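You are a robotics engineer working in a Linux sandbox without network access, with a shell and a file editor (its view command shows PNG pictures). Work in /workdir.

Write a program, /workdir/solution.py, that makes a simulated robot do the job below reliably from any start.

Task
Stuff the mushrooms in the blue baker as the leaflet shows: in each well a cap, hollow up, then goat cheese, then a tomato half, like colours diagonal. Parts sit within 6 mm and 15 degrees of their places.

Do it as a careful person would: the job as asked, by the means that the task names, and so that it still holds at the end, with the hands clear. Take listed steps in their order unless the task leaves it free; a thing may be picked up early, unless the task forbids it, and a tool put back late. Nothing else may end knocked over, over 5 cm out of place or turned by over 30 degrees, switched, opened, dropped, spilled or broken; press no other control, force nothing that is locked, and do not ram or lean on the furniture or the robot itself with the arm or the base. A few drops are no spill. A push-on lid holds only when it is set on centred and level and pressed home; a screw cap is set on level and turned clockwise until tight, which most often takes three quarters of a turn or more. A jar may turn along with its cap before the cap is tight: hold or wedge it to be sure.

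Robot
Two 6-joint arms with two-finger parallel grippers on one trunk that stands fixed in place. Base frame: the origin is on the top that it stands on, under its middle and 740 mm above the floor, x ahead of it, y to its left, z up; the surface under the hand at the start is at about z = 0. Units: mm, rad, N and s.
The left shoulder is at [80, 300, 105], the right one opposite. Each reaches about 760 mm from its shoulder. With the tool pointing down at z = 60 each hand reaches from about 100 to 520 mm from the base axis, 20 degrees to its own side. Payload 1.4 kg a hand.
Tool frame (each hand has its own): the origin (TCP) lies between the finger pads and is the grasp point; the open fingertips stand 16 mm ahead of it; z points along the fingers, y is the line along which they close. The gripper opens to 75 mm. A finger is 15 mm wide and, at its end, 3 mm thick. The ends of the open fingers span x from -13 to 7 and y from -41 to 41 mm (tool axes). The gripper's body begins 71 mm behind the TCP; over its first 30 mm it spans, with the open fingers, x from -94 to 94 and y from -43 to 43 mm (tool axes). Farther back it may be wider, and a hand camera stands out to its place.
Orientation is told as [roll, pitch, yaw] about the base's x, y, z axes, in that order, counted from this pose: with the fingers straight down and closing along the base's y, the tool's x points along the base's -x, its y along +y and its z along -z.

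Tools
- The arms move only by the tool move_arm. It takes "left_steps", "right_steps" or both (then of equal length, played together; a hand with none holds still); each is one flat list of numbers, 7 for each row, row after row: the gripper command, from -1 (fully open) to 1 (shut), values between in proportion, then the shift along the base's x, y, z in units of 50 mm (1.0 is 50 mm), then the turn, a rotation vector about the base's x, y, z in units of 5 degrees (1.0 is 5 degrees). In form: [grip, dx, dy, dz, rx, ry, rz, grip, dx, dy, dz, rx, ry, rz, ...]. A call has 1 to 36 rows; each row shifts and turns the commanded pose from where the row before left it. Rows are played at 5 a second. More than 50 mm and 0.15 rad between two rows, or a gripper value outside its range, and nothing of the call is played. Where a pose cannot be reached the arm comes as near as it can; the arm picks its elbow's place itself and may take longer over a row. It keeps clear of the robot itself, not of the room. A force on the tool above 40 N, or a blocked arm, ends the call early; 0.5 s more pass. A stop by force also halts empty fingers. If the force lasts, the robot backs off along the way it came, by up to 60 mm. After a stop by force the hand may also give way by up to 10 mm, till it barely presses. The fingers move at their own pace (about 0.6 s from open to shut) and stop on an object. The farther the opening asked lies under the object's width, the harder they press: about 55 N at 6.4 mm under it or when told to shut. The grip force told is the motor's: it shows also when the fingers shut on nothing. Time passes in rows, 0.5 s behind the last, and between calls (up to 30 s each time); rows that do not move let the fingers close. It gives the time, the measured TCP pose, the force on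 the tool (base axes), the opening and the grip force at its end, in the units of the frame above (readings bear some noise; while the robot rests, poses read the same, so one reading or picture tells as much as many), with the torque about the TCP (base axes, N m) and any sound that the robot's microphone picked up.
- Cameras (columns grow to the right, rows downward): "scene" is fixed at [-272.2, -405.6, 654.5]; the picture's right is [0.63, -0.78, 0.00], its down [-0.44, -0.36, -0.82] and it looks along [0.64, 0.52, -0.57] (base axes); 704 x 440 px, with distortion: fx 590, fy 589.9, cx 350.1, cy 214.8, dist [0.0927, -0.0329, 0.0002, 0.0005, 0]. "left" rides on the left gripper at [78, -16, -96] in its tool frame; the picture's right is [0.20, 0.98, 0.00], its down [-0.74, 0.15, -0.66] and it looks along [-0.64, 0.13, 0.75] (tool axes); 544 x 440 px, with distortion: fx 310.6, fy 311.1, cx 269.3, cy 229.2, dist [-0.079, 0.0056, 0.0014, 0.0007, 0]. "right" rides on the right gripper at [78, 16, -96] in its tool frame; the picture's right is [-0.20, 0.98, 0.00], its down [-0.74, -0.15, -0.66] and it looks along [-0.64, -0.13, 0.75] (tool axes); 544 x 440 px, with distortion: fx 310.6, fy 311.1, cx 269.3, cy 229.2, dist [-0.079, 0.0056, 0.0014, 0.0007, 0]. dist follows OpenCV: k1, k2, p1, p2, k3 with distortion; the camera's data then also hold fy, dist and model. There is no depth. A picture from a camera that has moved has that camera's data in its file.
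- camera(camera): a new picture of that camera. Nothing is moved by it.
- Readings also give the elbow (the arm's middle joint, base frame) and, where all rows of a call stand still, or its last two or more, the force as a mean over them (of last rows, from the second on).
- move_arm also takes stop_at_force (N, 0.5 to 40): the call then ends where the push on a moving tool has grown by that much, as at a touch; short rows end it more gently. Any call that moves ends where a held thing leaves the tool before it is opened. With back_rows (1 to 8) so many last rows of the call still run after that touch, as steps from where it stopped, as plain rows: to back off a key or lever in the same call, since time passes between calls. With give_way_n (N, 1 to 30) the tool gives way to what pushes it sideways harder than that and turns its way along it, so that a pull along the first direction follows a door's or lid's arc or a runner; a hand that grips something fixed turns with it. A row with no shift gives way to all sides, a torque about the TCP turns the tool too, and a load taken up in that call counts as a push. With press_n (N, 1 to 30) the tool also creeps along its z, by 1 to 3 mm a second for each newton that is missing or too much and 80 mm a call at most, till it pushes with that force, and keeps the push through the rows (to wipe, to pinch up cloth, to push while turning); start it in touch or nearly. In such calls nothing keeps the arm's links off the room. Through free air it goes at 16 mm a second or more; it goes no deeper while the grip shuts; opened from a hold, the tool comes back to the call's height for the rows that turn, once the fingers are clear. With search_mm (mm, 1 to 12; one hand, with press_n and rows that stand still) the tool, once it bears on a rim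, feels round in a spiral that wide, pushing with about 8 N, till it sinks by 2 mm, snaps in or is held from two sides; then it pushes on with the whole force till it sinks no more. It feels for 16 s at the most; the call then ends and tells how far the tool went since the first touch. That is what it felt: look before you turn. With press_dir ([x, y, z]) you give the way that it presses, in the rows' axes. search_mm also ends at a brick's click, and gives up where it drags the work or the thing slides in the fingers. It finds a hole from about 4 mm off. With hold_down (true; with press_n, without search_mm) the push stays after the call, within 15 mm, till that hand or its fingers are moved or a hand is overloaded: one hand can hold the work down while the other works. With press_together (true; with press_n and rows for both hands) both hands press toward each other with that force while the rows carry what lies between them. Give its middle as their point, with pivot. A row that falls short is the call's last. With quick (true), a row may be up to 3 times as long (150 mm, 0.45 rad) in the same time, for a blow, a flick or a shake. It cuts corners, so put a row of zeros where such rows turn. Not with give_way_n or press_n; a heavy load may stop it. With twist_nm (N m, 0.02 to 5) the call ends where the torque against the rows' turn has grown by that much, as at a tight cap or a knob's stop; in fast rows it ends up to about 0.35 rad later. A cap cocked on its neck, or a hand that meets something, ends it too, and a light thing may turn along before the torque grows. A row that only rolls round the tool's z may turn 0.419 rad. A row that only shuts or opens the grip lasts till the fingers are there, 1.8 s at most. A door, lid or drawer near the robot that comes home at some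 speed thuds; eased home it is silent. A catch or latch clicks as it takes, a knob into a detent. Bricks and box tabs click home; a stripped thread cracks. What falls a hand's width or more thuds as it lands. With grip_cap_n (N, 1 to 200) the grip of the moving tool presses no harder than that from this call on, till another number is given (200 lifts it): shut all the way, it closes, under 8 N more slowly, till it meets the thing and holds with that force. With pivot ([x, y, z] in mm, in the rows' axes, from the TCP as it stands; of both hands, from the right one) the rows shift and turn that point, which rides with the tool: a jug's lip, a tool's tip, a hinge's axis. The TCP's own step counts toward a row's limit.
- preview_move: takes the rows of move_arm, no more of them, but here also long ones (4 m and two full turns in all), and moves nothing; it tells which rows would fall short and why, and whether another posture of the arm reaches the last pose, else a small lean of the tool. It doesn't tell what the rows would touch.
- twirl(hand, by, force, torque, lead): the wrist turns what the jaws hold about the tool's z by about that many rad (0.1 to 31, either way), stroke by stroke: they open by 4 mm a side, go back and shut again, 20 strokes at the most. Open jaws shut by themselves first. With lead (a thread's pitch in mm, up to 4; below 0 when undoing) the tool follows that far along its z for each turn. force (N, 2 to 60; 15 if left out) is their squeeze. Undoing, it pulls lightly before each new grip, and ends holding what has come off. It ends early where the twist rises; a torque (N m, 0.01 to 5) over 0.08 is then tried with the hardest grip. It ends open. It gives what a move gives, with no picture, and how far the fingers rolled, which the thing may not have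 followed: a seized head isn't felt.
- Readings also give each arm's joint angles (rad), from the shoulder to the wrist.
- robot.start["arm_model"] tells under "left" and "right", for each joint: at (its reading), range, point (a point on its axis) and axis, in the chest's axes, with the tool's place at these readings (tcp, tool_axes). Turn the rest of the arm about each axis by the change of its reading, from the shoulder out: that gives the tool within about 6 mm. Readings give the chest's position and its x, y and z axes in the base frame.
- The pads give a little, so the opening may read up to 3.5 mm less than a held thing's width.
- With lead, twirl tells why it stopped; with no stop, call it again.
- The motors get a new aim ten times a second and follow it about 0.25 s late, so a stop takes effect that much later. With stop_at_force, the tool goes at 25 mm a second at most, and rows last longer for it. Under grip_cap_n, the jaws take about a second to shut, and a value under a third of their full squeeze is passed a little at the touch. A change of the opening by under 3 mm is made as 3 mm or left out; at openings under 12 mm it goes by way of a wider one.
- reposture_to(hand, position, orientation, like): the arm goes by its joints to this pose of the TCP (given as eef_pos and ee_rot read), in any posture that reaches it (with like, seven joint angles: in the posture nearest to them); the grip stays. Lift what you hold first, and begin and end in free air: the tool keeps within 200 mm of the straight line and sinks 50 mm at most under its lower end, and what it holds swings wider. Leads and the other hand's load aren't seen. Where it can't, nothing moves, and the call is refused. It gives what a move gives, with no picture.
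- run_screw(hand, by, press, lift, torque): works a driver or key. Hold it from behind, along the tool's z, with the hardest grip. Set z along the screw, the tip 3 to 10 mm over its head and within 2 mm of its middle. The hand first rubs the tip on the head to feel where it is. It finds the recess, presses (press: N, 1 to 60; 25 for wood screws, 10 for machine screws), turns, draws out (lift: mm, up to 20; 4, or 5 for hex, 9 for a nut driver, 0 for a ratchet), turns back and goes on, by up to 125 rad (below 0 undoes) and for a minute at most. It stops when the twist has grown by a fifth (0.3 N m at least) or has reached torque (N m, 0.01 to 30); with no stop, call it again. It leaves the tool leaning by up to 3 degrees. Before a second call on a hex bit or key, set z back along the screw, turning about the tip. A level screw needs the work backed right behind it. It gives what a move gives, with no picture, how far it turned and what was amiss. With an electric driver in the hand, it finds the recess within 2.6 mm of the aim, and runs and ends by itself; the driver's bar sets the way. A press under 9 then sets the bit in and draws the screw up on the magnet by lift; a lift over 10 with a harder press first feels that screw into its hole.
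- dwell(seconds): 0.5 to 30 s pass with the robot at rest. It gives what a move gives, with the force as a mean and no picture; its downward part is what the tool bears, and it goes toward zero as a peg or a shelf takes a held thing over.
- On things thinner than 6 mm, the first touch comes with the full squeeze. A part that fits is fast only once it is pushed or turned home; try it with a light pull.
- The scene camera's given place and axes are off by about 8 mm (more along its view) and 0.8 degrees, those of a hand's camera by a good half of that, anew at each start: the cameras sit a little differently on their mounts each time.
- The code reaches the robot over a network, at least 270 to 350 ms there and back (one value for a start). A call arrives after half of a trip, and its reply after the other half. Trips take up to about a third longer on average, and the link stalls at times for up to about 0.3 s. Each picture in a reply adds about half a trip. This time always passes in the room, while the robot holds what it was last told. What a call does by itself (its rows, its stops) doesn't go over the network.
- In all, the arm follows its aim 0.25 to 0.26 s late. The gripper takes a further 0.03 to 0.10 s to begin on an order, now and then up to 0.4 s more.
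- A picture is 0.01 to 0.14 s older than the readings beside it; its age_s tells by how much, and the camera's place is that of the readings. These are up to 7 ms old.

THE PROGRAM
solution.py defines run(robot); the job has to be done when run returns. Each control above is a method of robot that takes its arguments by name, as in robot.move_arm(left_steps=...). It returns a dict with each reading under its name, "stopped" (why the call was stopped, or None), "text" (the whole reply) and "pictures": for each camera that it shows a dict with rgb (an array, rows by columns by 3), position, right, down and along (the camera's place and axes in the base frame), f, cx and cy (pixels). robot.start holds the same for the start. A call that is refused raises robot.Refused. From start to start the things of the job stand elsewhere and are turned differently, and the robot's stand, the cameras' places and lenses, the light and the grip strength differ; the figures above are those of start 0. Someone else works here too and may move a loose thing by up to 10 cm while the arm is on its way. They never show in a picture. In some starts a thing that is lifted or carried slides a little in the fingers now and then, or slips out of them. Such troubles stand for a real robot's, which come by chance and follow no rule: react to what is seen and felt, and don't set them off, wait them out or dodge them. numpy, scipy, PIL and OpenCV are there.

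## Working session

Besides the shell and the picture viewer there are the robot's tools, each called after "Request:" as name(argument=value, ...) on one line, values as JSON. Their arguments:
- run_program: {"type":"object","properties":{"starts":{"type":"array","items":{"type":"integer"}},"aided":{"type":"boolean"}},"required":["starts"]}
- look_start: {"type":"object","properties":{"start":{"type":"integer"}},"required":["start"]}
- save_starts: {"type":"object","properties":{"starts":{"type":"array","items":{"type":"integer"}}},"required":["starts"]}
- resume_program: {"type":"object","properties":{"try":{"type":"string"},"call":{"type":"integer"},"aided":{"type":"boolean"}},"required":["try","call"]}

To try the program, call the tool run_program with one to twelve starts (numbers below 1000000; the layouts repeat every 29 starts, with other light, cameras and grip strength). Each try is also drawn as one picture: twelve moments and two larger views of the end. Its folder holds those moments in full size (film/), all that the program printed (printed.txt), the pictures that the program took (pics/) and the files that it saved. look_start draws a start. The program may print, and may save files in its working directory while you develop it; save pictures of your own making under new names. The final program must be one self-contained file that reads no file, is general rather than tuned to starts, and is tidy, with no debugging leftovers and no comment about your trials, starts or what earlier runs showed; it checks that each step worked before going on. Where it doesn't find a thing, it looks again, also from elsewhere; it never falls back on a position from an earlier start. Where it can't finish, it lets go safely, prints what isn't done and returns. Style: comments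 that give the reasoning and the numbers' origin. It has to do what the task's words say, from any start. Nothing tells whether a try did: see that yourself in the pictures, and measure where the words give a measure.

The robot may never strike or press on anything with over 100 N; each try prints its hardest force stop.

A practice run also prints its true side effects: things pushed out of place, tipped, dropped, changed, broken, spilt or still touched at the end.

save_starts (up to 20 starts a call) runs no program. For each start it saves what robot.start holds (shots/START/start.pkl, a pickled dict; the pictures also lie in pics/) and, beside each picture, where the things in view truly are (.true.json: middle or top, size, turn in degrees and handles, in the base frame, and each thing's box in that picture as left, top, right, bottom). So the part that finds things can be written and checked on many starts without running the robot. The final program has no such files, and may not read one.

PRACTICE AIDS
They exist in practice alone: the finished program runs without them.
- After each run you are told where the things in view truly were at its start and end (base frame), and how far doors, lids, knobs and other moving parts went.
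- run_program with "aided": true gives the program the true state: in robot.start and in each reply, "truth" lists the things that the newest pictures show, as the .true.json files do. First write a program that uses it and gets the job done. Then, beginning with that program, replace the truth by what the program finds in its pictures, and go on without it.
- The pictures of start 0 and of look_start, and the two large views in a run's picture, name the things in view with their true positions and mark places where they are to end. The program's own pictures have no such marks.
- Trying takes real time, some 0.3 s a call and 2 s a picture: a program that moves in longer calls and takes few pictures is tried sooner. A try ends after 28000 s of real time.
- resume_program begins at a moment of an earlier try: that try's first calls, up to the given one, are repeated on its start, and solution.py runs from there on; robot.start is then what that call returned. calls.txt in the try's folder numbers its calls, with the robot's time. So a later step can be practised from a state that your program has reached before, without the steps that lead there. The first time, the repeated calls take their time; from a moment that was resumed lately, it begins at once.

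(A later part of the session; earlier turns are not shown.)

```bash
cd /workdir; cat src/00_head.py src/10_geometry.py src/20_view.py src/30_arm.py
```

```text
"""Stuff four mushroom caps in the blue baker."""
import cv2
import numpy as np
from numpy.linalg import inv, norm
from scipy.ndimage import uniform_filter
from scipy.spatial.transform import Rotation


# ---------------------------------------------------------------- geometry
# Poses are 4 x 4 matrices, and most helpers also take whole arrays of them.

def turn(axis, angle):
    """The turn by an angle about the x, y or z axis (0, 1 or 2)."""
    angle = np.asarray(angle, float)
    i, j = (axis + 1) % 3, (axis + 2) % 3
    pose = np.tile(np.eye(4), angle.shape + (1, 1))
    pose[..., i, i] = pose[..., j, j] = np.cos(angle)
    pose[..., j, i], pose[..., i, j] = np.sin(angle), -np.sin(angle)
    return pose


def shift(vector):
    vector = np.asarray(vector, float)
    pose = np.tile(np.eye(4), vector.shape[:-1] + (1, 1))
    pose[..., :3, 3] = vector
    return pose


def nudge(six):
    """The pose made of a shift and a rotation vector."""
    pose = shift(six[:3])
    pose[:3, :3] = cv2.Rodrigues(np.array(six[3:], float))[0]
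    return pose


def carry(pose, points):
    """Points given in a pose's own axes, in the axes round it."""
    return points @ np.swapaxes(pose[..., :3, :3], -1, -2) + pose[..., None, :3, 3]


def unit(vectors):
    return vectors / np.maximum(norm(vectors, axis=-1, keepdims=True), 1e-9)


def circle(count):
    """Unit vectors evenly round the z axis."""
    angle = np.arange(count) * 2 * np.pi / count
    return np.stack([np.cos(angle), np.sin(angle), 0 * angle], -1)


def lean(pose):
    """The angle between a pose's z axis and the plumb line, in degrees."""
    return np.degrees(np.arccos(np.clip(abs(pose[..., 2, 2]), 0, 1)))


def apart(a, b):
    """The distance between two poses as seen from above."""
    return norm(a[..., :2, 3] - b[..., :2, 3], axis=-1)


def to_segment(points, a, b):
    """The distance of points from the line between a and b."""
    along = np.clip(((points - a) * (b - a)).sum(-1) / ((b - a) ** 2).sum(-1), 0, 1)
    return norm(points - a - along[..., None] * (b - a), axis=-1)


def refine(misfit, x, spread, noise, rounds=4):
    """Least squares that ignores outliers, for unknowns expected within `spread` of zero.

    Misfits well over `noise` lose their say (Cauchy weights). Neighbouring edge
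    points share their errors, so each counts as a fifth of a measurement.
    """
    spread = np.asarray(spread, float)
    for _ in range(rounds):
        now = misfit(x)
        slope = np.stack([(misfit(x + 1e-3 * step) - now) / 1e-3 for step in np.diag(spread)])
        weighted = slope * 0.2 / (noise ** 2 + now ** 2)
        x = x - spread * np.linalg.solve(weighted @ slope.T + np.eye(len(x)),
                                         weighted @ now + x / spread)
    return x


# ---------------------------------------------------------------- pictures

# A finger's outline as its hand's camera sees it (tool axes, y from the pad's face):
# down the back edge, across the tip and up the outer front edge, which has a kink.
FINGER_OUTLINE = np.array([[-42.6, 0.6, -31.9], [-4.2, -1.1, 12.3], [7.3, -0.8, 13.8],
                           [8.1, 1.8, 13.9], [8.7, 6.3, -13.7], [7.1, 37.3, -84.6]])
BODY_ROW = 335      # the gripper's body fills the picture from about here down


def finger_outline(gap, side):
    return (FINGER_OUTLINE + [0, gap / 2, 0]) * [1, side, 1]


def told_pose(picture):
    """Where the robot believes the camera to be."""
    pose = shift(picture["position"])
    axes = np.transpose([picture["right"], picture["down"], picture["along"]])
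    pose[:3, :3] = Rotation.from_matrix(axes).as_matrix()
    return pose


class View:
    """A picture of a hand's camera, with the arm's posture when it was taken."""

    def __init__(self, arm, picture):
        self.arm, self.rgb, self.gap = arm, picture["rgb"], arm.gap
        self.soft = cv2.GaussianBlur(self.rgb.astype(np.float32), (0, 0), 0.8)
        # In log colours a shadow is a mere offset; the 8 calms the grain in the dark.
        self.logs = np.log(self.soft + 8)
        self.focal = np.array([picture["f"], picture["fy"]])
        self.centre = np.array([picture["cx"], picture["cy"]])
        self.dist = np.array(picture["dist"], float)
        # The arm settles a little after its last reading, so the posture is
        # taken from the picture's own data.
        self.joints = arm.inverse(told_pose(picture) @ inv(arm.told_mount))

    @property
    def tool(self):
        return self.arm.true_pose(self.joints)

    @property
    def camera(self):
        return self.tool @ self.arm.mount()

    @property
    def wood(self):
        """The log colour of the table, the warmest thing that fills much of any view."""
        colours = self.logs[self.clear() > 0][::7]
        warmth = colours[:, 0] - colours[:, 2]
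        return np.median(colours[warmth >= np.percentile(warmth, 70)], 0)

    def project(self, points, camera=None):
        """Pixels of points; what lies far outside the lens's field stays outside the picture."""
        camera = self.camera if camera is None else camera
        local = (points - camera[:3, 3]) @ camera[:3, :3]
        xy = local[..., :2] / np.maximum(local[..., 2:], 0.4 * norm(local, axis=-1, keepdims=True))
        k1, k2, p1, p2, k3 = self.dist
        r2 = np.minimum((xy ** 2).sum(-1, keepdims=True), 1.8)      # 1.8 is just past the corners
        bent = xy * (1 + r2 * (k1 + r2 * (k2 + r2 * k3)) + 2 * xy @ [[p2], [p1]]) + r2 * [p2, p1]
        return bent * self.focal + self.centre

    def clear(self, things=()):
        """1 where the picture shows the room, 0 where the hand or these point sets hide it."""
        mask = np.ones(self.rgb.shape[:2], np.uint8)
        for side in (-1, 1):
            pixels = self.project(finger_outline(self.gap, side), self.arm.mount())
            down = [[pixels[-1, 0], len(mask)], [pixels[0, 0], len(mask)]]
            cv2.fillPoly(mask, [np.vstack([pixels, down]).round().astype(np.int32)], 0)
        mask[BODY_ROW:] = 0
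        for points in things:
            cv2.fillConvexPoly(mask, cv2.convexHull(self.project(points).astype(np.int32)), 0)
        return cv2.erode(mask, np.ones((5, 5)))

    def from_above(self, image, xs, ys, z):
        """An image laid out on the level z (rows along x), and where that is in sight."""
        x, y = np.meshgrid(xs, ys, indexing="ij")
        pixels = self.project(np.stack([x, y, np.full(x.shape, z)], -1))
        return sample(image, pixels), sample(self.clear(), pixels) > 0

    def across(self, points, tangents, camera=None):
        """Pixels of edge points, and the picture's directions square to the edge."""
        pixels = self.project(points, camera)
        along = unit(self.project(points + 0.1 * tangents, camera) - pixels)
        return pixels, along[:, ::-1] * [-1, 1]


def sample(image, pixels):
    """An image's values at a 2D array of pixels; zero outside it."""
    return cv2.remap(image, np.ascontiguousarray(pixels, np.float32), None, cv2.INTER_LINEAR)


def disc(radius):
    return cv2.getStructuringElement(cv2.MORPH_ELLIPSE, (2 * round(radius) + 1,) * 2)


def scan_lines(pixels, normals, reach):
    """Short lines of pixels across an edge, in half-pixel steps, and these steps."""
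    steps = np.arange(-reach - 1, reach + 1.1, 0.5)
    return pixels[:, None] + normals[:, None] * steps[:, None], steps


def peaks(values, steps):
    """For each row: at which step it peaks (by a parabola through the best three), and how high."""
    best = values[:, 1:-1].argmax(1) + 1
    before, top, after = (values[np.arange(len(best)), best + k] for k in (-1, 0, 1))
    fine = (before - after) / np.minimum(before - 2 * top + after, -1e-9)
    return steps[best] + 0.25 * np.clip(fine, -2, 2), top


def rise(values):
    """The slope along scan lines, per pixel."""
    return cv2.GaussianBlur(np.gradient(values, 0.5, axis=1), (5, 1), 1)


class Edges:
    """Points of a model, each with the place and direction of the edge found for it."""

    def __init__(self, view, points, pixels, normals):
        self.view, self.points, self.pixels, self.normals = view, points, pixels, normals

    def misfit(self, pose, camera):
        seen = self.view.project(carry(pose, self.points), camera)
        return ((seen - self.pixels) * self.normals).sum(1)


# ---------------------------------------------------------------- the arms

# The arm's build, from robot.start["arm_model"]. Its joints are: swivel, shoulder,
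# elbow, wrist pitch (these three in one upright plane), wrist swing and roll.
SHOULDER_OUT, SHOULDER_UP = 20.0, 105.0
UPPER_ARM, FOREARM, FOREARM_BEND, WRIST_LINK = 264.0, 252.24, 0.2402, 74.0
WRIST_TO_TCP = np.array([44.0, 0.0, 166.3])
# The swivel is kept from facing backward, and the elbow 0.2 rad short of straight.
JOINTS_LOW = np.array([-2.0, -1.536, 0.44, -1.536, -1.536, -2.059])
JOINTS_HIGH = np.array([2.0, 2.059, 3.054, 1.536, 1.536, 2.059])
TOOL_DOWN = np.diag([-1.0, 1.0, -1.0, 1.0])
FULL_OPENING = 75.0

# What makes the readings wrong, and by about how much: the six joints' zeros, the
# TCP's place at rest, the hand's seat on the wrist and the camera's seat on the hand.
ZEROS, ARM_SHIFT, HAND_SHIFT = slice(0, 6), slice(6, 9), slice(9, 12)
CAMERA_SHIFT, CAMERA_TURN = slice(12, 15), slice(15, 18)
ERROR_SPREAD = np.repeat([0.01, 0.04, 3.0, 2.5, 4.5, 0.008], 3)


class Setback(Exception):
    """A step did not work out; the job looks at the table and tries again."""


class Arm:
    """One arm. Joint angles are as read; poses are true ones, as far as `error` is known."""

    def __init__(self, robot, side):
        self.robot, self.side, self.reading = robot, side, robot.start
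        self.sign = 1 if side == "left" else -1
        self.foot = np.array([60.0, 300.0 * self.sign, 0.0])
        self.told_mount = inv(self.read_pose) @ told_pose(robot.start["pictures"][side])
        self.rest = self.joints
        self.error = np.zeros(len(ERROR_SPREAD))
        self.opening = FULL_OPENING     # as ordered
        self.load = None                # the part in the fingers, with its pose in tool axes

    @property
    def read_pose(self):
        pose = shift(self.reading[self.side + "_eef_pos"])
        pose[:3, :3] = Rotation.from_euler("xyz", self.reading[self.side + "_ee_rot"]).as_matrix()
        return pose @ TOOL_DOWN

    @property
    def gap(self):
        return self.reading[self.side + "_finger_gap"]

    @property
    def width(self):
        """The widest that the fingers stand during the next move."""
        return max(self.gap, self.opening)

    @property
    def joints(self):
        return self.inverse(self.read_pose)

    @property
    def pose(self):
        return self.true_pose(self.joints)

    def links(self, joints):
        """The poses of the shoulder, the elbow, the wrist's pitch and swing joints and the tool."""
        swivel, lift, bend, pitch, swing, roll = np.moveaxis(joints, -1, 0)
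        shoulder = shift(self.foot) @ turn(2, swivel) @ shift([SHOULDER_OUT, 0, SHOULDER_UP])
        elbow = shoulder @ turn(1, lift) @ shift([0, 0, UPPER_ARM])
        wrist = elbow @ turn(1, bend - FOREARM_BEND) @ shift([0, 0, FOREARM])
        hand = wrist @ turn(1, pitch + FOREARM_BEND - np.pi) @ shift([0, 0, -WRIST_LINK])
        tool = hand @ turn(0, swing) @ turn(2, roll) @ TOOL_DOWN @ shift(WRIST_TO_TCP)
        return shoulder, elbow, wrist, hand, tool

    def inverse(self, pose):
        """The joint angles for a pose; beyond the arm's reach the elbow comes out straight."""
        x, y, z = np.moveaxis((pose @ shift(-WRIST_TO_TCP))[..., :3, 3] - self.foot, -1, 0)
        swivel = np.arctan2(y, x)
        m = turn(2, -swivel) @ pose @ TOOL_DOWN
        pitch = np.arctan2(m[..., 0, 2], m[..., 2, 2])
        swing = -np.arcsin(np.clip(m[..., 1, 2], -1, 1))
        roll = np.arctan2(m[..., 1, 0], m[..., 1, 1])
        out = np.hypot(x, y) + WRIST_LINK * np.sin(pitch) - SHOULDER_OUT
        up = z + WRIST_LINK * np.cos(pitch) - SHOULDER_UP
        cosine = (out ** 2 + up ** 2 - UPPER_ARM ** 2 - FOREARM ** 2) / (2 * UPPER_ARM * FOREARM)
        bend = np.arccos(np.clip(cosine, -1, 1))
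        lift = np.arctan2(out, up) - np.arctan2(FOREARM * np.sin(bend),
                                                UPPER_ARM + FOREARM * np.cos(bend))
        bend = bend + FOREARM_BEND
        return np.stack([swivel, lift, bend, pitch + np.pi - lift - bend, swing, roll], -1)

    def arm_shift(self, error):
        """The readings are nearly right at rest, whatever the zeros; this shift makes them so."""
        read, true = self.links(np.array([self.rest, self.rest + error[ZEROS]]))[-1]
        return error[ARM_SHIFT] + (read - true @ shift(error[HAND_SHIFT]))[:3, 3]

    def true_pose(self, joints, error=None):
        error = self.error if error is None else error
        tool = self.links(joints + error[ZEROS])[-1]
        return shift(self.arm_shift(error)) @ tool @ shift(error[HAND_SHIFT])

    def joints_for(self, pose):
        tool = shift(-self.arm_shift(self.error)) @ pose @ shift(-self.error[HAND_SHIFT])
        return self.inverse(tool) - self.error[ZEROS]

    def mount(self, error=None):
        """The camera's true pose in tool axes."""
        error = self.error if error is None else error
        return shift(error[CAMERA_SHIFT]) @ self.told_mount @ nudge([0, 0, 0, *error[CAMERA_TURN]])

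    def joint_room(self, joints):
        """How far the nearest joint is from its end, by the reading or in truth."""
        both = np.stack([joints, joints + self.error[ZEROS]])
        return np.minimum(both - JOINTS_LOW, JOINTS_HIGH - both).min((0, -1))

    def rows(self, path):
        """Rows that lead from the measured pose through these joint angles.

        Counting from the measured pose makes each call take out the lag left by the last.
        """
        poses = np.concatenate([[self.read_pose], self.links(np.array(path))[-1]])
        turns = Rotation.from_matrix((poses[1:] @ inv(poses[:-1]))[:, :3, :3]).as_rotvec()
        grip = np.full(len(turns), 1 - 2 * self.opening / FULL_OPENING)
        return np.c_[grip, np.diff(poses[:, :3, 3], axis=0) / 50, turns / np.radians(5)]

    def play(self, rows, **options):
        for first in range(0, len(rows), 36):
            steps = {self.side + "_steps": rows[first:first + 36].ravel().tolist()}
            self.reading = self.robot.move_arm(**steps, **options)
            if self.reading["stopped"]:
                raise Setback(self.reading["stopped"])

    def follow(self, path, stride=40.0, **options):
        """Play a densely sampled path in rows of `stride` mm at most (and 0.13 of 0.15 rad)."""
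        path = np.vstack([self.joints, path])
        rows = self.rows(path[1:])
        size = np.maximum(norm(rows[:, 1:4], axis=1) * 50 / stride,
                          norm(rows[:, 4:], axis=1) * np.radians(5) / 0.13)
        done = np.r_[0, np.cumsum(size)]
        marks = np.linspace(0, done[-1], int(done[-1]) + 2)[1:]
        path = np.stack([np.interp(marks, done, angles) for angles in path.T], -1)
        self.play(self.rows(path), **options)

    def slide(self, goal, stride=15.0, **options):
        """Go a short way in a straight line."""
        start = self.pose
        twist = Rotation.from_matrix((inv(start) @ goal)[:3, :3]).as_rotvec()
        poses = [shift(t * (goal - start)[:3, 3]) @ start @ nudge([0, 0, 0, *(t * twist)])
                 for t in np.linspace(0, 1, 13)[1:]]
        self.follow(self.joints_for(np.array(poses)), stride, **options)

    def settle(self, goal):
        """Friction leaves the tool a few mm off; some small steps more take that out.

        Gives what is left. Each step down adds to the push if the tool already
        bears on something, so they add up to 3 mm at most.
        """
        push = 3.0
        for _ in range(6):
            miss = (goal - self.pose)[:3, 3]
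            down = np.clip(-miss[2], 0, push)
            if norm(miss[:2]) < 0.8 and down < 0.8 and miss[2] < 1.2:
                break
            push -= down
            self.slide(shift([0, 0, max(-miss[2], 0) - down]) @ goal)
        return (goal - self.pose)[:3, 3]

    def is_allowed(self, path):
        """Whether the robot's own guard against self-collision lets this path through."""
        steps = {self.side + "_steps": self.rows(path).ravel().tolist()}
        return self.side + " hand would fall short" not in self.robot.preview_move(**steps)

    def set_opening(self, opening, **options):
        self.opening = opening
        self.play(np.array([[1 - 2 * opening / FULL_OPENING, 0, 0, 0, 0, 0, 0]]), **options)

    def look(self):
        return View(self, self.robot.camera(camera=self.side)["pictures"][self.side])
```

```bash
cd /workdir; cat src/40_baker.py src/50_parts.py src/55_find.py
```

```text
# ---------------------------------------------------------------- the baker as a ruler

# The baker's measures, from edges fitted in close pictures. Its origin is under its
# middle, with x along the handles. Its outline is |x|^4.8 + |y|^4.8 = 88^4.8.
BAKER_HALF, BAKER_POWER, BAKER_TOP = 88.0, 4.8, 15.0
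HANDLE_END, HANDLE_HALF = 106.0, 30.0
WELLS = 42.0 * np.array([[1, 1, 0], [-1, -1, 0], [1, -1, 0], [-1, 1, 0]])
WELL_RIM, WELL_FLOOR = (31.3, 13.6), (29.0, 7.3)      # radius and height of these edges
WELL_BOTTOM = 6.0
RIM, FLOOR, TOP, FOOT = range(4)


def on_baker(x, y, grown=0.0):
    """Which points, in the baker's axes, lie over its body or handles."""
    body = abs(x) ** BAKER_POWER + abs(y) ** BAKER_POWER < (BAKER_HALF + grown) ** BAKER_POWER
    return body | (abs(x) < HANDLE_END + grown) & (abs(y) < HANDLE_HALF + grown)


def baker_edge_points():
    """Points on the baker's edges, their outward directions and which edge each is on."""
    edges = [(well + circle(40) * radius + [0, 0, z], circle(40), kind) for well in WELLS
             for kind, (radius, z) in ((RIM, WELL_RIM), (FLOOR, WELL_FLOOR))]
    side = circle(140) / (abs(circle(140)) ** BAKER_POWER).sum(1, keepdims=True) ** (1 / BAKER_POWER)
    side = side[abs(side[:, 1]) * BAKER_HALF > HANDLE_HALF + 4]
    outward = unit(np.sign(side) * abs(side) ** (BAKER_POWER - 1))
    edges += [(side * BAKER_HALF + [0, 0, z], outward, kind)
              for kind, z in ((TOP, BAKER_TOP), (FOOT, -1.4))]
    return (np.vstack([points for points, _, _ in edges]), np.vstack([out for _, out, _ in edges]),
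            np.concatenate([np.full(len(points), kind) for points, _, kind in edges]))


BAKER_EDGES = baker_edge_points()


def spot_baker(view):
    """The baker's rough pose: where its shape holds the most blue against the least round it."""
    step = 4.0
    xs, ys = np.arange(0, 720, step), np.arange(-320, 680, step)
    logs, seen = view.from_above(view.logs, xs, ys, BAKER_TOP)
    # Green over red tells the baker from the slate, which is bluish too. The wood
    # that fills most of the view sets the zero, whatever the light's colour.
    blue = logs[..., 1] - logs[..., 0]
    if not seen.any():
        return None
    blue = (np.clip((blue - np.percentile(blue[seen], 25) - 0.28) / 0.15, -1, 1) * seen)
    x, y = np.meshgrid(*[np.arange(-32, 33) * step] * 2, indexing="ij")
    best = (0.3, None)      # a baker in full sight scores nearly 1
    for yaw in np.radians(np.arange(-90, 90, 7.5)):
        u, v = x * np.cos(yaw) + y * np.sin(yaw), y * np.cos(yaw) - x * np.sin(yaw)
        shape = 2.0 * on_baker(u, v) - on_baker(u, v, 16)
        score = cv2.filter2D(blue, -1, shape / abs(shape).sum(), borderType=cv2.BORDER_CONSTANT)
        i, j = np.unravel_index(score.argmax(), score.shape)
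        if score[i, j] > best[0]:
            best = (score[i, j], shift([xs[i], ys[j], 0]) @ turn(2, yaw))
    return best[1]


def fit_baker(view, guess, spread, reaches, hiding=()):
    """Fit the baker's edges. Gives its pose and the edges, or None where too few agree."""
    points, outward, kind = BAKER_EDGES
    logs, clear, camera = view.logs, view.clear(hiding), view.camera
    bright, blue = logs.mean(2), logs[..., 2] - logs[..., 0]
    x = np.zeros(6)
    for reach in reaches:
        pose = guess @ nudge(x)
        placed, out = carry(pose, points), outward @ pose[:3, :3].T
        pixels, normals = view.across(placed, np.cross([0, 0, 1], out), camera)
        # A wall shows both its edges only from the side that it faces.
        facing = (unit(camera[:3, 3] - placed) * out).sum(1)
        shown = np.choose(kind, [facing < 0.15, facing < -0.15, facing < -0.05, facing > 0.15])
        lines, steps = scan_lines(pixels, normals, reach)
        shown &= sample(clear, lines).all(1)
        # A well's wall is darker than the top and the floor; outside, the blue ends.
        signal = np.choose(kind[:, None], [sample(bright, lines), -sample(bright, lines),
                                           -sample(blue, lines), -sample(blue, lines)])
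        offset, strength = peaks(rise(signal), steps)
        good = shown & (strength > 0.025)
        if good.sum() < 30:
            return None
        edges = Edges(view, points[good], (pixels + normals * offset[:, None])[good], normals[good])
        x = refine(lambda x: edges.misfit(guess @ nudge(x), camera), x, spread, max(0.5, reach / 5))
    agree = (abs(edges.misfit(guess @ nudge(x), camera)) < 1).sum()
    return (guess @ nudge(x), edges) if agree > max(30, 0.55 * shown.sum()) else None


def find_baker(view, hiding=()):
    """Find and fit the baker in a view whose camera may be off by some degrees."""
    guess = spot_baker(view)
    spread = [15, 15, 15, 0.06, 0.06, 0.06]
    return None if guess is None else fit_baker(view, guess, spread, (10, 8, 6, 4, 3, 2), hiding)


def find_fingers(views):
    """The open fingers' edges, which tell where the camera truly sits on the hand.

    In the mean of several views the room blurs away and the dark fingers stay sharp.
    """
    view, mount = views[0], views[0].arm.told_mount
    mean = np.mean([each.logs.mean(2) for each in views], 0)
    points, tangents = [], []
    for side in (-1, 1):
        corners = finger_outline(view.gap, side)
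        for a, b, count in zip(corners, corners[1:], (14, 3, 2, 8, 14)):
            for t in (np.arange(count) + 0.5) / count:
                points.append(a + t * (b - a))
                tangents.append(unit(a - b) * side)
    points, tangents = np.array(points[3:-3]), np.array(tangents[3:-3])
    # Try every shift of the camera up to three times its usual error, then close in.
    normals = view.across(points, tangents, mount)[1]
    shifts = np.stack(np.meshgrid(*[np.arange(-14.0, 15)] * 3), -1).reshape(-1, 3)
    pixels, soft = view.project(points - shifts[:, None], mount), cv2.GaussianBlur(mean, (0, 0), 1.2)
    contrast = sample(soft, pixels + normals) - sample(soft, pixels - normals)
    x = np.zeros(len(ERROR_SPREAD))
    x[CAMERA_SHIFT] = shifts[np.clip(contrast, -0.04, 0.12).sum(1).argmax()]
    for reach in (5, 3, 2):
        pixels, normals = view.across(points, tangents, view.arm.mount(x))
        lines, steps = scan_lines(pixels, normals, reach)
        offset, strength = peaks(rise(sample(np.exp(mean), lines)), steps)
        good = strength > 2     # grey levels a pixel
        edges = Edges(view, points[good], (pixels + normals * offset[:, None])[good], normals[good])
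        x = refine(lambda x: edges.misfit(np.eye(4), view.arm.mount(x)), x, ERROR_SPREAD, 0.4)
    view.arm.error = x
    return edges


def calibrate(fingers, sightings):
    """Find the arms' errors by making all sightings of the baker agree on one level pose.

    Gives that pose and each sighting's typical misfit in pixels.
    """
    arms, size = [edges.view.arm for edges in fingers], len(ERROR_SPREAD)
    first = sightings[0][0]
    start = shift([*first[:2, 3], 0]) @ turn(2, np.arctan2(first[1, 0], first[0, 0]))
    # The baker looks the same turned by half a turn.
    flips = [turn(2, 0 if pose[:2, 0] @ start[:2, 0] > 0 else np.pi) for pose, _ in sightings]

    def baker(x):
        return start @ nudge([x[0], x[1], 0, 0, 0, x[2]])

    def misfits(x):
        error = dict(zip(arms, x[3:].reshape(-1, size)))
        cameras = [edges.view.arm.true_pose(edges.view.joints, error[edges.view.arm])
                   @ edges.view.arm.mount(error[edges.view.arm]) for _, edges in sightings]
        # A sighting is also off as a whole by the joints' play, so it counts for less.
        return ([edges.misfit(baker(x) @ flip, camera) / 2
                 for (_, edges), flip, camera in zip(sightings, flips, cameras)]
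                + [edges.misfit(np.eye(4), arm.mount(error[arm])) for edges, arm in zip(fingers, arms)])

    x = np.concatenate([np.zeros(3)] + [arm.error for arm in arms])
    spread = np.r_[50, 50, 0.2, np.tile(ERROR_SPREAD, len(arms))]
    for noise in (8, 3, 1, 0.5):
        x = refine(lambda x: np.concatenate(misfits(x)), x, spread, noise, rounds=3)
    for arm, error in zip(arms, x[3:].reshape(-1, size)):
        arm.error = error
    return baker(x), np.array([2 * np.median(abs(each)) for each in misfits(x)[:len(sightings)]])


# ---------------------------------------------------------------- the parts

FINGERTIP = 17.0        # the tool's z of the fingers' ends: 16 mm, and 1 mm for how the camera is placed


class Shape:
    """A round part. Heights count from the middle of its underside."""

    def __init__(self, profile, ring, grip, tips, seat):
        self.profile = np.array(profile, float)     # radius and height, from the bottom up
        self.radius, self.height = self.profile.max(0)
        self.ring = ring        # radius and height of a sharp edge on its top, if it has one
        self.grip = grip        # the height at which the pads take it
        self.tips = tips        # how far down the fingertips may reach
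        self.seat = seat        # the height at which the next layer rests on it
        self.hull, self.skin = (np.vstack([circle(count) * r + [0, 0, z] for r, z in self.profile])
                                for count in (12, 90))

    def opening(self, play):
        return min(FULL_OPENING, 2 * (self.radius + play))

    def hold(self, pitch):
        """The tool's pose on the part, leaning by `pitch` about the line between the pads."""
        # The fingertips are 12 mm wide, with their middle at x = 2.
        depth = (self.grip - self.tips - 6 * abs(np.sin(pitch))) / np.cos(pitch)
        return shift([0, 0, self.grip]) @ turn(1, pitch) @ TOOL_DOWN @ shift([-2, 0, depth - FINGERTIP])


# The profiles come from outlines fitted in close pictures. The fingertips stay over
# what surrounds each part in its place: the baker's top, the cap's rim, the cheese.
CAP = Shape([(16, 0), (21, 2.2), (24.8, 5.2), (27.8, 9), (29.6, 14), (29.7, 17.5), (28.5, 21),
             (25.7, 24.3)], ring=(22.6, 24), grip=16, tips=11, seat=15)
CHEESE = Shape([(17, 0), (17, 20)], ring=(16.3, 20), grip=16.5, tips=11.5, seat=20)
TOMATO = Shape([(12.8, 0), (13.1, 3), (13.1, 6), (12.8, 9), (12.1, 12.1), (11, 15.2), (9.4, 17.3),
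                (7.5, 19.2), (5.3, 20.4), (2, 21.1)], ring=None, grip=7, tips=2, seat=21)
SHAPES = {"cap": CAP, "cheese": CHEESE, "red": TOMATO, "yellow": TOMATO}


class Part:
    def __init__(self, kind, pose):
        self.kind, self.shape, self.pose = kind, SHAPES[kind], pose
        self.doubts = 0     # how often it was looked for here in vain

    @property
    def hull(self):
        return carry(self.pose, self.shape.hull)

    @property
    def middle(self):
        return carry(self.pose, np.array([[0, 0, self.shape.height / 2]]))[0]

    def within(self, frame):
        """The same part in the axes round the frame that its pose is given in."""
        return Part(self.kind, frame @ self.pose)

    def moved(self, x):
        """Shifted, and tilted about its middle; x is along the table's axes."""
        tilt = nudge([*x[:3], *x[3:], 0])
        return Part(self.kind, shift(self.middle) @ tilt @ shift(-self.middle) @ self.pose)

    def level(self):
        """The same part standing level, its middle where it was."""
        return Part(self.kind, shift(self.middle - [0, 0, self.shape.height / 2]))

    def overlaps(self, other):
        return apart(self.pose, other.pose) < max(self.shape.radius, other.shape.radius) + 3


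# ---------------------------------------------------------------- finding the parts

ROUND = circle(48)
# Log colours as purple against green, warm against cool and brightness, each in units of
# what light and shade alone do to it. The first hardly changes, so it has the most say.
TELLING = np.float32([[1, -2, 1], [1, 0, -1], [1, 1, 1]]).T / np.float32([0.05, 0.15, 2.5])
# What a real part reaches and plugs, cables and meat don't: the share of its edge that
# fits within a pixel, and how well its inside stands out. A cap's edge is the faintest.
LEAST_FIT = {"cap": 0.66, "cheese": 0.78, "red": 0.78, "yellow": 0.78}
LEAST_CONTRAST = {"cap": 0.35, "cheese": 0.92, "red": 0.6, "yellow": 0.6}


def band(image, lines):
    """An image's values on scan lines, averaged over five pixels along the edge."""
    along = unit(lines[:, -1:] - lines[:, :1])[..., ::-1] * [-1, 1]
    return np.mean([sample(image, lines + along * k) for k in (-2, -1, 0, 1, 2)], 0)


def part_edges(view, part, reach, clear):
    """The edges found near a part's outline and top edge, and for each point if it is in sight."""
    shape, camera = part.shape, view.camera
    found, in_sight = [], []

    def scan(points, pixels, normals, signal, least, weight):
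        lines, steps = scan_lines(pixels, normals, reach)
        offset, strength = peaks(rise(signal(band(view.soft, lines) + 8)), steps)
        in_sight.append(sample(clear, lines).all(1))
        good = in_sight[-1] & (strength > least)
        found.append((points[good], (pixels + normals * offset[:, None])[good], weight * normals[good]))

    def leaving_own_colour(colours):
        # Logs would shift a blurred edge to its dark side, so only the direction comes from them.
        away = unit(np.log(colours[:, -3:].mean(1)) @ TELLING - own)
        return np.einsum("lsc,lc->ls", colours / colours.mean(1, keepdims=True) @ TELLING, away)

    def crossing_ring(colours):
        # Outward, a cap's dark hollow gives way to its light rim, and a cheese's white ends.
        values = colours @ ([1, 1, 1] if part.kind == "cap" else [-1, 0, -2])
        return values / abs(values).mean(1, keepdims=True)

    if part.kind != "cheese":       # whose side hardly shows against the wood
        # In each direction of the picture, the outline is the point that stands out farthest.
        pixels = view.project(carry(part.pose, shape.skin), camera)
        outmost = (pixels @ ROUND[:, :2].T).argmax(0)
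        inner = (0.88 * pixels[outmost] + 0.12 * pixels[outmost].mean(0))[None]
        shown = sample(clear, inner)[0] > 0
        own = np.median(sample(view.logs, inner)[0, shown | ~shown.any()], 0) @ TELLING
        scan(shape.skin[outmost], pixels[outmost], ROUND[:, :2], leaving_own_colour, 0.3, 1)
    if shape.ring:
        points = ROUND * shape.ring[0] + [0, 0, shape.ring[1]]
        tangents = np.cross([0, 0, 1], ROUND) @ part.pose[:3, :3].T
        # A cap's rim is rounded, so the light shifts that edge, and it counts for less.
        scan(points, *view.across(carry(part.pose, points), tangents, camera), crossing_ring, 0.025,
             0.4 if part.kind == "cap" else 1)
    return Edges(view, *map(np.concatenate, zip(*found))), np.concatenate(in_sight)


def fit_part(view, guess, spread, reaches, clear):
    """Fit a part's edges. Gives the part, the share of them in sight and the share of those that agree."""
    camera, x = view.camera, np.zeros(5)
    for reach in reaches:
        edges, in_sight = part_edges(view, guess.moved(x), reach, clear)
        x = refine(lambda x: edges.misfit(guess.moved(x).pose, camera), x, spread, max(0.5, reach / 5), 3)
    # Close by, a part's own unevenness shows: 0.6 mm are allowed for it.
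    part = guess.moved(x)
    allowed = max(1, 0.6 * view.focal[0] / norm(part.middle - camera[:3, 3]))
    agree = (abs(edges.misfit(part.pose, camera)) < allowed).sum()
    return part, in_sight.mean(), agree / max(in_sight.sum(), 1)


def refit_part(view, guess, spread, hiding=()):
    """A part that is expected within some millimetres of a guess, or None."""
    clear, best = view.clear(hiding), (LEAST_FIT[guess.kind] - 0.15, None)
    for offset in [np.zeros(3), *(circle(6) * 5)]:
        part, shown, agree = fit_part(view, guess.moved([*offset, 0, 0]), spread, (10, 7, 5, 3, 2), clear)
        if shown > 0.4 and agree > best[0] and norm(part.middle - guess.middle) < 15:
            best = (agree, part)
        if best[0] > LEAST_FIT[guess.kind]:
            break
    return best[1]


def tints(view, kind):
    """Pictures in one of which a kind of part stands out from its ground by about 1 or more."""
    r, g, b = np.moveaxis(view.logs, -1, 0)
    purple = r - 2 * g + b
    if kind == "cap":
        # It is more purple than the wood by 0.13 and warmer than the slate by 0.35; meat is redder.
        return np.dstack([purple / 0.07, (r - b) / 0.3]) - np.float32(10) * (purple > 0.45)[..., None]
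    return np.dstack([{"cheese": np.minimum(r, b) / 0.25, "red": purple / 0.4, "yellow": -purple / 0.4}[kind]])


def spot_parts(view, kind, tint):
    """Rough places of such parts: where the tint drops off all round a circle of their size."""
    step, shape, camera = 2.0, SHAPES[kind], view.camera[:3, 3]
    level = 4 + (shape.height if kind == "cheese" else shape.height / 2)
    reach = 1.5 * (camera[2] - level)       # beyond it the view is too flat
    xs, ys = (np.arange(max(low, middle - reach), min(high, middle + reach), step)
              for middle, low, high in zip(camera, (-40, -380), (680, 700)))
    tint, seen = view.from_above(tint, xs, ys, level)
    tint[~seen] = np.nan
    tint = np.atleast_3d(cv2.GaussianBlur(tint, (3, 3), 0.8))

    def ahead(image, mm):
        return np.roll(image, -(mm / step).round().astype(int), (0, 1))
    score = 0
    for way in circle(16)[:, :2]:
        drop = np.nan_to_num(np.clip(ahead(tint, -3 * way) - ahead(tint, 3 * way), -1, 1)).max(2)
        # A slanting view or a tilt makes an oval of the circle.
        score = score + np.max([ahead(drop, (shape.radius + k) * way) for k in (-4, 0, 4)], 0) / 16
    score = cv2.GaussianBlur(score, (0, 0), 1.5)
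    best = (score == cv2.dilate(score, disc(shape.radius / step))) & (score > 0.62)
    return [Part(kind, shift([xs[i], ys[j], 4])) for i, j in np.argwhere(best)]


def stands_out(view, part, tint, clear):
    """From 0 to 1, how far a part's whole inside has more of the tint than what is round it."""
    radius, height = part.shape.ring if part.kind == "cheese" else (part.shape.radius, part.shape.grip)
    rim = view.project(carry(part.pose, ROUND * radius + [0, 0, height]))
    rays = rim.mean(0) + np.array([0.2, 0.4, 0.6, 0.8, 1.35])[:, None, None] * (rim - rim.mean(0))
    values, seen = np.atleast_3d(sample(cv2.blur(tint, (3, 3)), rays)), sample(clear, rays) > 0
    if not (seen[:-1].any() and seen[-1].any()):
        return 0
    drops = np.percentile(values[:-1][seen[:-1]], 40, axis=0) - values[-1][seen[-1]]
    return np.clip(drops.max(1), 0, 1).mean()


def find_parts(view, wanted, hiding=()):
    """The parts in a view, of those for which `wanted` holds, each with a mark for how well it shows."""
    found, clear = [], view.clear(hiding)
    for kind in SHAPES:
        tint = tints(view, kind)
        for rough in filter(wanted, spot_parts(view, kind, tint)):
            if stands_out(view, rough, tint, clear) < 0.9 * LEAST_CONTRAST[kind]:
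                continue
            part, shown, agree = rough, 0, 0
            # Most parts lie level; one that doesn't fit so may lean on an edge, any way round.
            for tilt in [(0, 0), *(circle(5)[:, :2] * 0.45)]:
                fit = fit_part(view, rough.moved([0, 0, 0, *tilt]), [10, 10, 6, 0.25, 0.25], (8, 5, 3, 2), clear)
                if fit[2] > agree + 0.05:
                    part, shown, agree = fit
                if not 0.2 < agree < 0.85:
                    break
            if (shown > 0.7 and agree > LEAST_FIT[kind] and wanted(part)
                    and stands_out(view, part, tint, clear) > LEAST_CONTRAST[kind]):
                sight = view.camera[:3, 3] - part.middle
                found.append((part, shown * agree * unit(sight)[2] / norm(sight)))
    return found
```

```bash
cd /workdir; cat src/60_room.py src/62_table.py
```

```text
# ---------------------------------------------------------------- room to move

STEP = 2.5
MAP_X, MAP_Y = np.arange(-200, 800, STEP), np.arange(-650, 750, STEP)
GRID_X, GRID_Y = np.meshgrid(MAP_X, MAP_Y, indexing="ij")
MARGINS = (2.5, 5.0, 10.0, 15.0, 20.0)
MARGIN_COST = np.array([np.inf, 6.0, 2.5, 1.0, 0.4, 0.0])     # by the number of margins kept
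CRUISE = 45.0       # over a cap that lies askew on a board, should one be put in the way


def cells(points):
    """The map's cells under points."""
    index = ((points[..., :2] - [MAP_X[0], MAP_Y[0]]) / STEP).round().astype(int)
    return tuple(np.moveaxis(np.clip(index, 0, np.array(GRID_X.shape) - 1), -1, 0))


def hand_points(opening):
    """Points along the edges of the fingers, the gripper's body and the camera, in tool axes."""
    edges = []
    for side in (-1, 1):
        tip_front, tip_back, kink, front, inner, back, outer = (np.array([
            [8, 2.5, 16], [-4, 2.5, 15], [9, 6.5, -14], [10, 28, -82], [10, 0, -75],
            [-94, 0, -72], [-94, 28, -75]]) + [0, opening / 2, 0]) * [1, side, 1]
        edges += [(tip_front, tip_back), (tip_front, kink), (kink, front), (kink, inner),
                  (tip_back, back), (tip_back, outer), (front, outer), (outer, outer * [1, 0, 1])]
    points = [np.linspace(a, b, 2 + int(norm(b - a) / 16)) for a, b in edges]
    camera = [[x, y, z] for x in (64, 92) for y in (-28, 0, 28) for z in (-110, -84)]
    return np.vstack(points + [camera, circle(8) * 35 + [-44, 0, -130]])


# The housings of the wrist's swing and pitch motors, in the axes of the swing joint.
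WRIST_POINTS = np.vstack([circle(6)[:, ::-1] * 35 + [95, 0, 0], circle(8) * 45 + [0, 0, 60]])
# The camera pole as capsules (ends and radius), as preview_move keeps clear of it.
POLE = [([0, 0, 0], [0, 0, 35], 56), ([0, 0, 35], [0, 0, 75], 45), ([0, 0, 100], [-200, 0, 446], 28)]


class Space:
    """What one arm has to keep clear of: a height map, the pole, itself and the other arm."""

    def __init__(self, arm, other, heights):
        self.arm = arm
        self.maps = [cv2.dilate(heights, disc(margin / STEP)) for margin in MARGINS]
        chain = [other.foot] + [link[:3, 3] for link in other.links(other.joints)]
        self.capsules = ([(np.array(a), np.array(b), radius) for a, b, radius in POLE]
                         + list(zip(chain, chain[1:], (55, 50, 50, 50, 100)))
                         + [(arm.foot, arm.foot + [0, 0, 80], 55)])

    def measure(self, poses, opening, floor, load=None):
        """For each tool pose: the margins kept to things, mm to the robot and rad to joint ends."""
        joints = self.arm.joints_for(poses)
        slack = self.arm.joint_room(joints)
        kept, to_robot, ok = np.zeros(len(poses), int), np.zeros(len(poses)), slack > 0
        shoulder, elbow, _, wrist, _ = self.arm.links(joints[ok])
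        hand = hand_points(opening)
        # The fingertips may come close to what is under them; the rest keeps up to 12 mm.
        headroom = np.clip((15 - hand[:, 2]) / 6, 0, 12)
        if load is not None:
            hand, headroom = np.vstack([hand, load.hull]), np.r_[headroom, np.full(len(load.hull), 6)]
        points = np.concatenate([carry(poses[ok], hand), carry(wrist, WRIST_POINTS)], 1)
        height = points[..., 2] - np.r_[headroom, np.full(len(WRIST_POINTS), 12)]
        under = cells(points)
        kept[ok] = sum((height > level[under]).all(1) for level in self.maps) * (height > floor).all(1)
        upper_arm = (shoulder[:, None, :3, 3], elbow[:, None, :3, 3], 42)
        to_robot[ok] = np.min([to_segment(points, a, b).min(1) - radius
                               for a, b, radius in self.capsules + [upper_arm]], 0)
        return kept, to_robot, slack

    def cost(self, poses, opening, floor, load=None):
        """How awkward each tool pose is: 0 with room all round, infinite where it won't do."""
        kept, to_robot, slack = self.measure(poses, opening, floor, load)
        cost = MARGIN_COST[kept] + 6 * np.exp(-to_robot / 8) + 4 * np.exp(-np.maximum(slack, 0) / 0.08)
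        return np.where((slack > 0.03) & (to_robot > 0), cost, np.inf)

    def route(self, goal):
        """Joint angles along the lowest safe way to a pose, or None.

        A low way is preferred, since a part that slips from low down stays upright.
        """
        arm, t = self.arm, np.linspace(0, 1, 30)[:, None]
        start, end = arm.joints, arm.joints_for(goal)
        drawn_in = [np.r_[q[0], 0.1, 1.75, 1.2, 0, q[5]] for q in (start, end)]
        ways = [([start, end], arch) for arch in (0, 25, 50, 90)]
        ways += [([start, *via, end], 0) for via in (drawn_in[:1], drawn_in[1:], drawn_in)]
        best = (np.inf, None)
        for detour, (stops, arch) in enumerate(ways):
            poses = []
            for a, b in zip(stops, stops[1:]):
                leg = arm.true_pose(a + t * (b - a))
                level = leg[0, 2, 3] + t * (leg[-1, 2, 3] - leg[0, 2, 3])
                leg[:, 2, 3] = np.maximum(leg[:, 2, 3], (level + arch * np.sqrt(4 * t * (1 - t)))[:, 0])
                poses.append(leg)
            poses = np.concatenate(poses)
            kept, to_robot, slack = self.measure(poses, arm.width, -10, arm.load)
            # Where it begins or ends in a tight spot, the way only must not be tighter.
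            if (slack.min() < min(0.01, slack[0] - 0.01) or kept[2:].min() < min(1, kept[0])
                    or to_robot.min() < min(0, to_robot[0] - 1)):
                continue
            cost = (0.5 * detour + np.minimum(MARGIN_COST[kept], 20).max()
                    + 6 * np.exp(-to_robot.min() / 8) + np.minimum(MARGIN_COST[kept], 20).mean())
            if cost < best[0]:
                path = arm.joints_for(poses)
                if to_robot.min() > 25 or arm.is_allowed(path[2::3]):
                    best = (cost, path)
            if best[0] < 0.5 * (detour + 1):
                break
        return best[1]


# ---------------------------------------------------------------- the table

LEAFLET_WIDTH, LEAFLET_TOP, LEAFLET_SLOPE = 420.0, 265.0, 1.73      # it leans back by 30 degrees
BOARD, SLATE = (220, 175, 12), (280, 145, 7)
LAYERS = 3


def mosaic(views):
    """The table from above, in log colours against the wood's, and where it was seen."""
    total, weights = 0, 0
    for view in views:
        logs, seen = view.from_above(view.logs - view.wood, MAP_X, MAP_Y, 4)
        x, y, z = view.camera[:3, 3]
        # Steep views count most, and each fades out at its borders so that it leaves no seam.
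        steep = z ** 2 / ((GRID_X - x) ** 2 + (GRID_Y - y) ** 2 + z ** 2)
        weight = steep ** 6 * np.minimum(cv2.distanceTransform(np.uint8(seen), cv2.DIST_L2, 3), 8)
        total, weights = total + logs * weight[..., None], weights + weight
    return np.float32(total / np.maximum(weights, 1e-9)[..., None]), weights > 0


def find_slab(shade, free, size):
    """The cells under a slab of this size that has more `shade` than the table; none if there is none."""
    contrast = np.clip((shade - cv2.GaussianBlur(shade, (0, 0), 6 / STEP)) / 0.04, -1, 1) * free

    def inside(x, y, yaw, grown):
        u, v = x * np.cos(yaw) + y * np.sin(yaw), y * np.cos(yaw) - x * np.sin(yaw)
        return (abs(u) < size[0] / 2 + grown) & (abs(v) < size[1] / 2 + grown)
    x, y = np.meshgrid(*[np.arange(-68, 69) * STEP] * 2, indexing="ij")
    best = (0.2, np.zeros(shade.shape, bool))
    for yaw in np.radians(np.arange(0, 180, 2)):
        border = 2.0 * inside(x, y, yaw, 0) - inside(x, y, yaw, -6) - inside(x, y, yaw, 6)
        score = cv2.filter2D(contrast, -1, border / abs(border).sum())
        i, j = np.unravel_index(score.argmax(), score.shape)
        if score[i, j] > best[0]:
            best = (score[i, j], inside(GRID_X - MAP_X[i], GRID_Y - MAP_Y[j], yaw, 0))
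    return best[1]


def find_furniture(warmth, seen):
    """The heights of the leaflets ahead and the wall at the left: where the wood ends in a long line."""
    def wood_ends(axis):
        """From -1 where the wood goes on to 1 where it ends; what wasn't seen is in doubt."""
        drop = np.roll(warmth, 2, axis) - np.roll(warmth, -2, axis)
        return np.where(np.roll(seen, 2, axis) & np.roll(seen, -2, axis),
                        np.clip(drop / 0.12 - 1, -1, 1), 0.2)
    heights = np.where(~seen & (GRID_X > 450), LEAFLET_TOP, 0)
    score = uniform_filter(wood_ends(0), (3, int(LEAFLET_WIDTH / STEP)), mode="constant") + 1
    for side in (abs(GRID_Y - 150) < 250, GRID_Y < -400):       # this job's, and the next job's
        i, j = np.unravel_index((score * side * (abs(GRID_X - 520) < 100)).argmax(), score.shape)
        # 6 mm are added before it and 10 mm at its ends, for what the pictures are off.
        behind = abs(GRID_Y - MAP_Y[j]) < LEAFLET_WIDTH / 2 + 10
        heights = np.maximum(heights, behind * np.clip((GRID_X - MAP_X[i] + 6) * LEAFLET_SLOPE, 0, LEAFLET_TOP))
    along = wood_ends(1)[abs(MAP_X - 380) < 200].mean(0)
    edge = np.append(MAP_Y[(MAP_Y > 460) & (along > 0)], MAP_Y[-1])[0]
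    # The wall stands 24 mm off the table's edge, as felt with the hand.
    return np.float32(np.where((GRID_Y > edge + 20) | (GRID_X > 700), 1000, heights))


class Table:
    """What is known of the table: furniture, the baker, what is in its wells and the loose parts."""

    def __init__(self):
        # Until it has been looked at, the hands keep high and go little beyond where they begin.
        self.furniture = np.float32(np.maximum(np.clip((GRID_X - 440) * LEAFLET_SLOPE, 65, LEAFLET_TOP),
                                               np.where(GRID_Y > 500, 1000, 0)))
        self.ground = np.zeros_like(self.furniture)
        self.bare = np.zeros(GRID_X.shape, bool)
        self.baker = None
        self.stacks = [[] for _ in WELLS]       # the parts in each well, in the baker's axes
        self.loose = []

    def survey(self, views):
        colours, seen = mosaic(views)
        warmth = colours[..., 0] - colours[..., 2]
        self.furniture = find_furniture(warmth, seen)
        # Bare ground is of one hue all over; cables and the like are not.
        hue = cv2.GaussianBlur(colours[..., 0] - 2 * colours[..., 1] + colours[..., 2], (0, 0), 1)
        free = seen & (self.furniture == 0)
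        self.bare = free & (cv2.morphologyEx(hue, cv2.MORPH_GRADIENT, disc(2)) < 0.1)
        wood = cv2.erode(np.uint8(self.bare & (warmth > -0.35)), disc(2))
        board, slate = find_slab(colours.mean(2), wood, BOARD), find_slab(-warmth, free, SLATE)
        plates = (abs(GRID_X - 60) < 36) & (abs(abs(GRID_Y) - 300) < 101)       # under the arms
        self.ground = np.float32(np.max([board * BOARD[2], slate * SLATE[2], plates * 10], 0))

    def place_of(self, well):
        """The part that the leaflet shows next in a well, in the baker's axes."""
        kinds = ["cap", "cheese", "red" if WELLS[well, 0] * WELLS[well, 1] > 0 else "yellow"]
        layer = len(self.stacks[well])
        height = WELL_BOTTOM + sum(SHAPES[kind].seat for kind in kinds[:layer])
        return Part(kinds[layer], shift(WELLS[well] + [0, 0, height]))

    @property
    def placed(self):
        return [part.within(self.baker) for stack in self.stacks for part in stack]

    def could_be_loose(self, part):
        """Whether something seen lies where a loose part can; the leaflet's pictures don't."""
        return (self.furniture[cells(part.middle)] == 0 and lean(part.pose) < 50 and -12 < part.pose[2, 3] < 50
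                and not any(each.kind == part.kind and each.overlaps(part) for each in self.placed))

    def note(self, parts):
        """Take in parts as just seen, the best seen first, in place of what was known there."""
        fresh = []
        for part in parts:
            if not any(map(part.overlaps, fresh)):
                fresh.append(part)
        self.loose = fresh + [old for old in self.loose if not any(map(old.overlaps, fresh))]
        return fresh

    def covers(self, part, well):
        """Whether a loose part is in the way of filling a well."""
        middle = self.place_of(well).within(self.baker).pose
        return apart(part.pose, middle) < part.shape.radius + WELL_RIM[0]

    def heights(self, without=()):
        """The height of whatever stands on each cell of the map."""
        heights = self.ground.copy()
        if self.baker is not None:
            local = carry(inv(self.baker), np.stack([GRID_X, GRID_Y, 0 * GRID_X], -1))
            heights[on_baker(local[..., 0], local[..., 1])] = BAKER_TOP
        for part in sorted(self.loose + self.placed, key=lambda part: part.hull[:, 2].max()):
            if all(apart(part.pose, pose) > 10 for pose in without):
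                outline = cv2.convexHull(np.stack(cells(part.hull)[::-1], -1).astype(np.int32))
                cv2.fillConvexPoly(heights, outline, part.hull[:, 2].max())
        return np.maximum(heights, self.furniture)

    def free_spots(self, kind):
        """Places to put a part down for a while: level, bare and in easy reach of both hands."""
        heights = self.heights()
        free = self.bare & (heights == self.ground) & (heights <= SLATE[2])
        level = cv2.morphologyEx(heights, cv2.MORPH_GRADIENT, disc(1)) == 0
        to_edge, to_thing = (cv2.distanceTransform(np.uint8(each), cv2.DIST_L2, 3) * STEP - SHAPES[kind].radius
                             for each in (free & level, free))
        score = np.minimum(to_thing, 40) + np.minimum(to_edge, 20) - 0.2 * np.hypot(GRID_X - 260, GRID_Y - 20)
        score[to_edge < 8] = -np.inf
        spots = []
        while len(spots) < 4 and score.max() > -np.inf:
            i, j = np.unravel_index(score.argmax(), score.shape)
            spots.append(Part(kind, shift([MAP_X[i], MAP_Y[j], heights[i, j]])))
            score[np.hypot(GRID_X - MAP_X[i], GRID_Y - MAP_Y[j]) < 70] = -np.inf
        return spots
```

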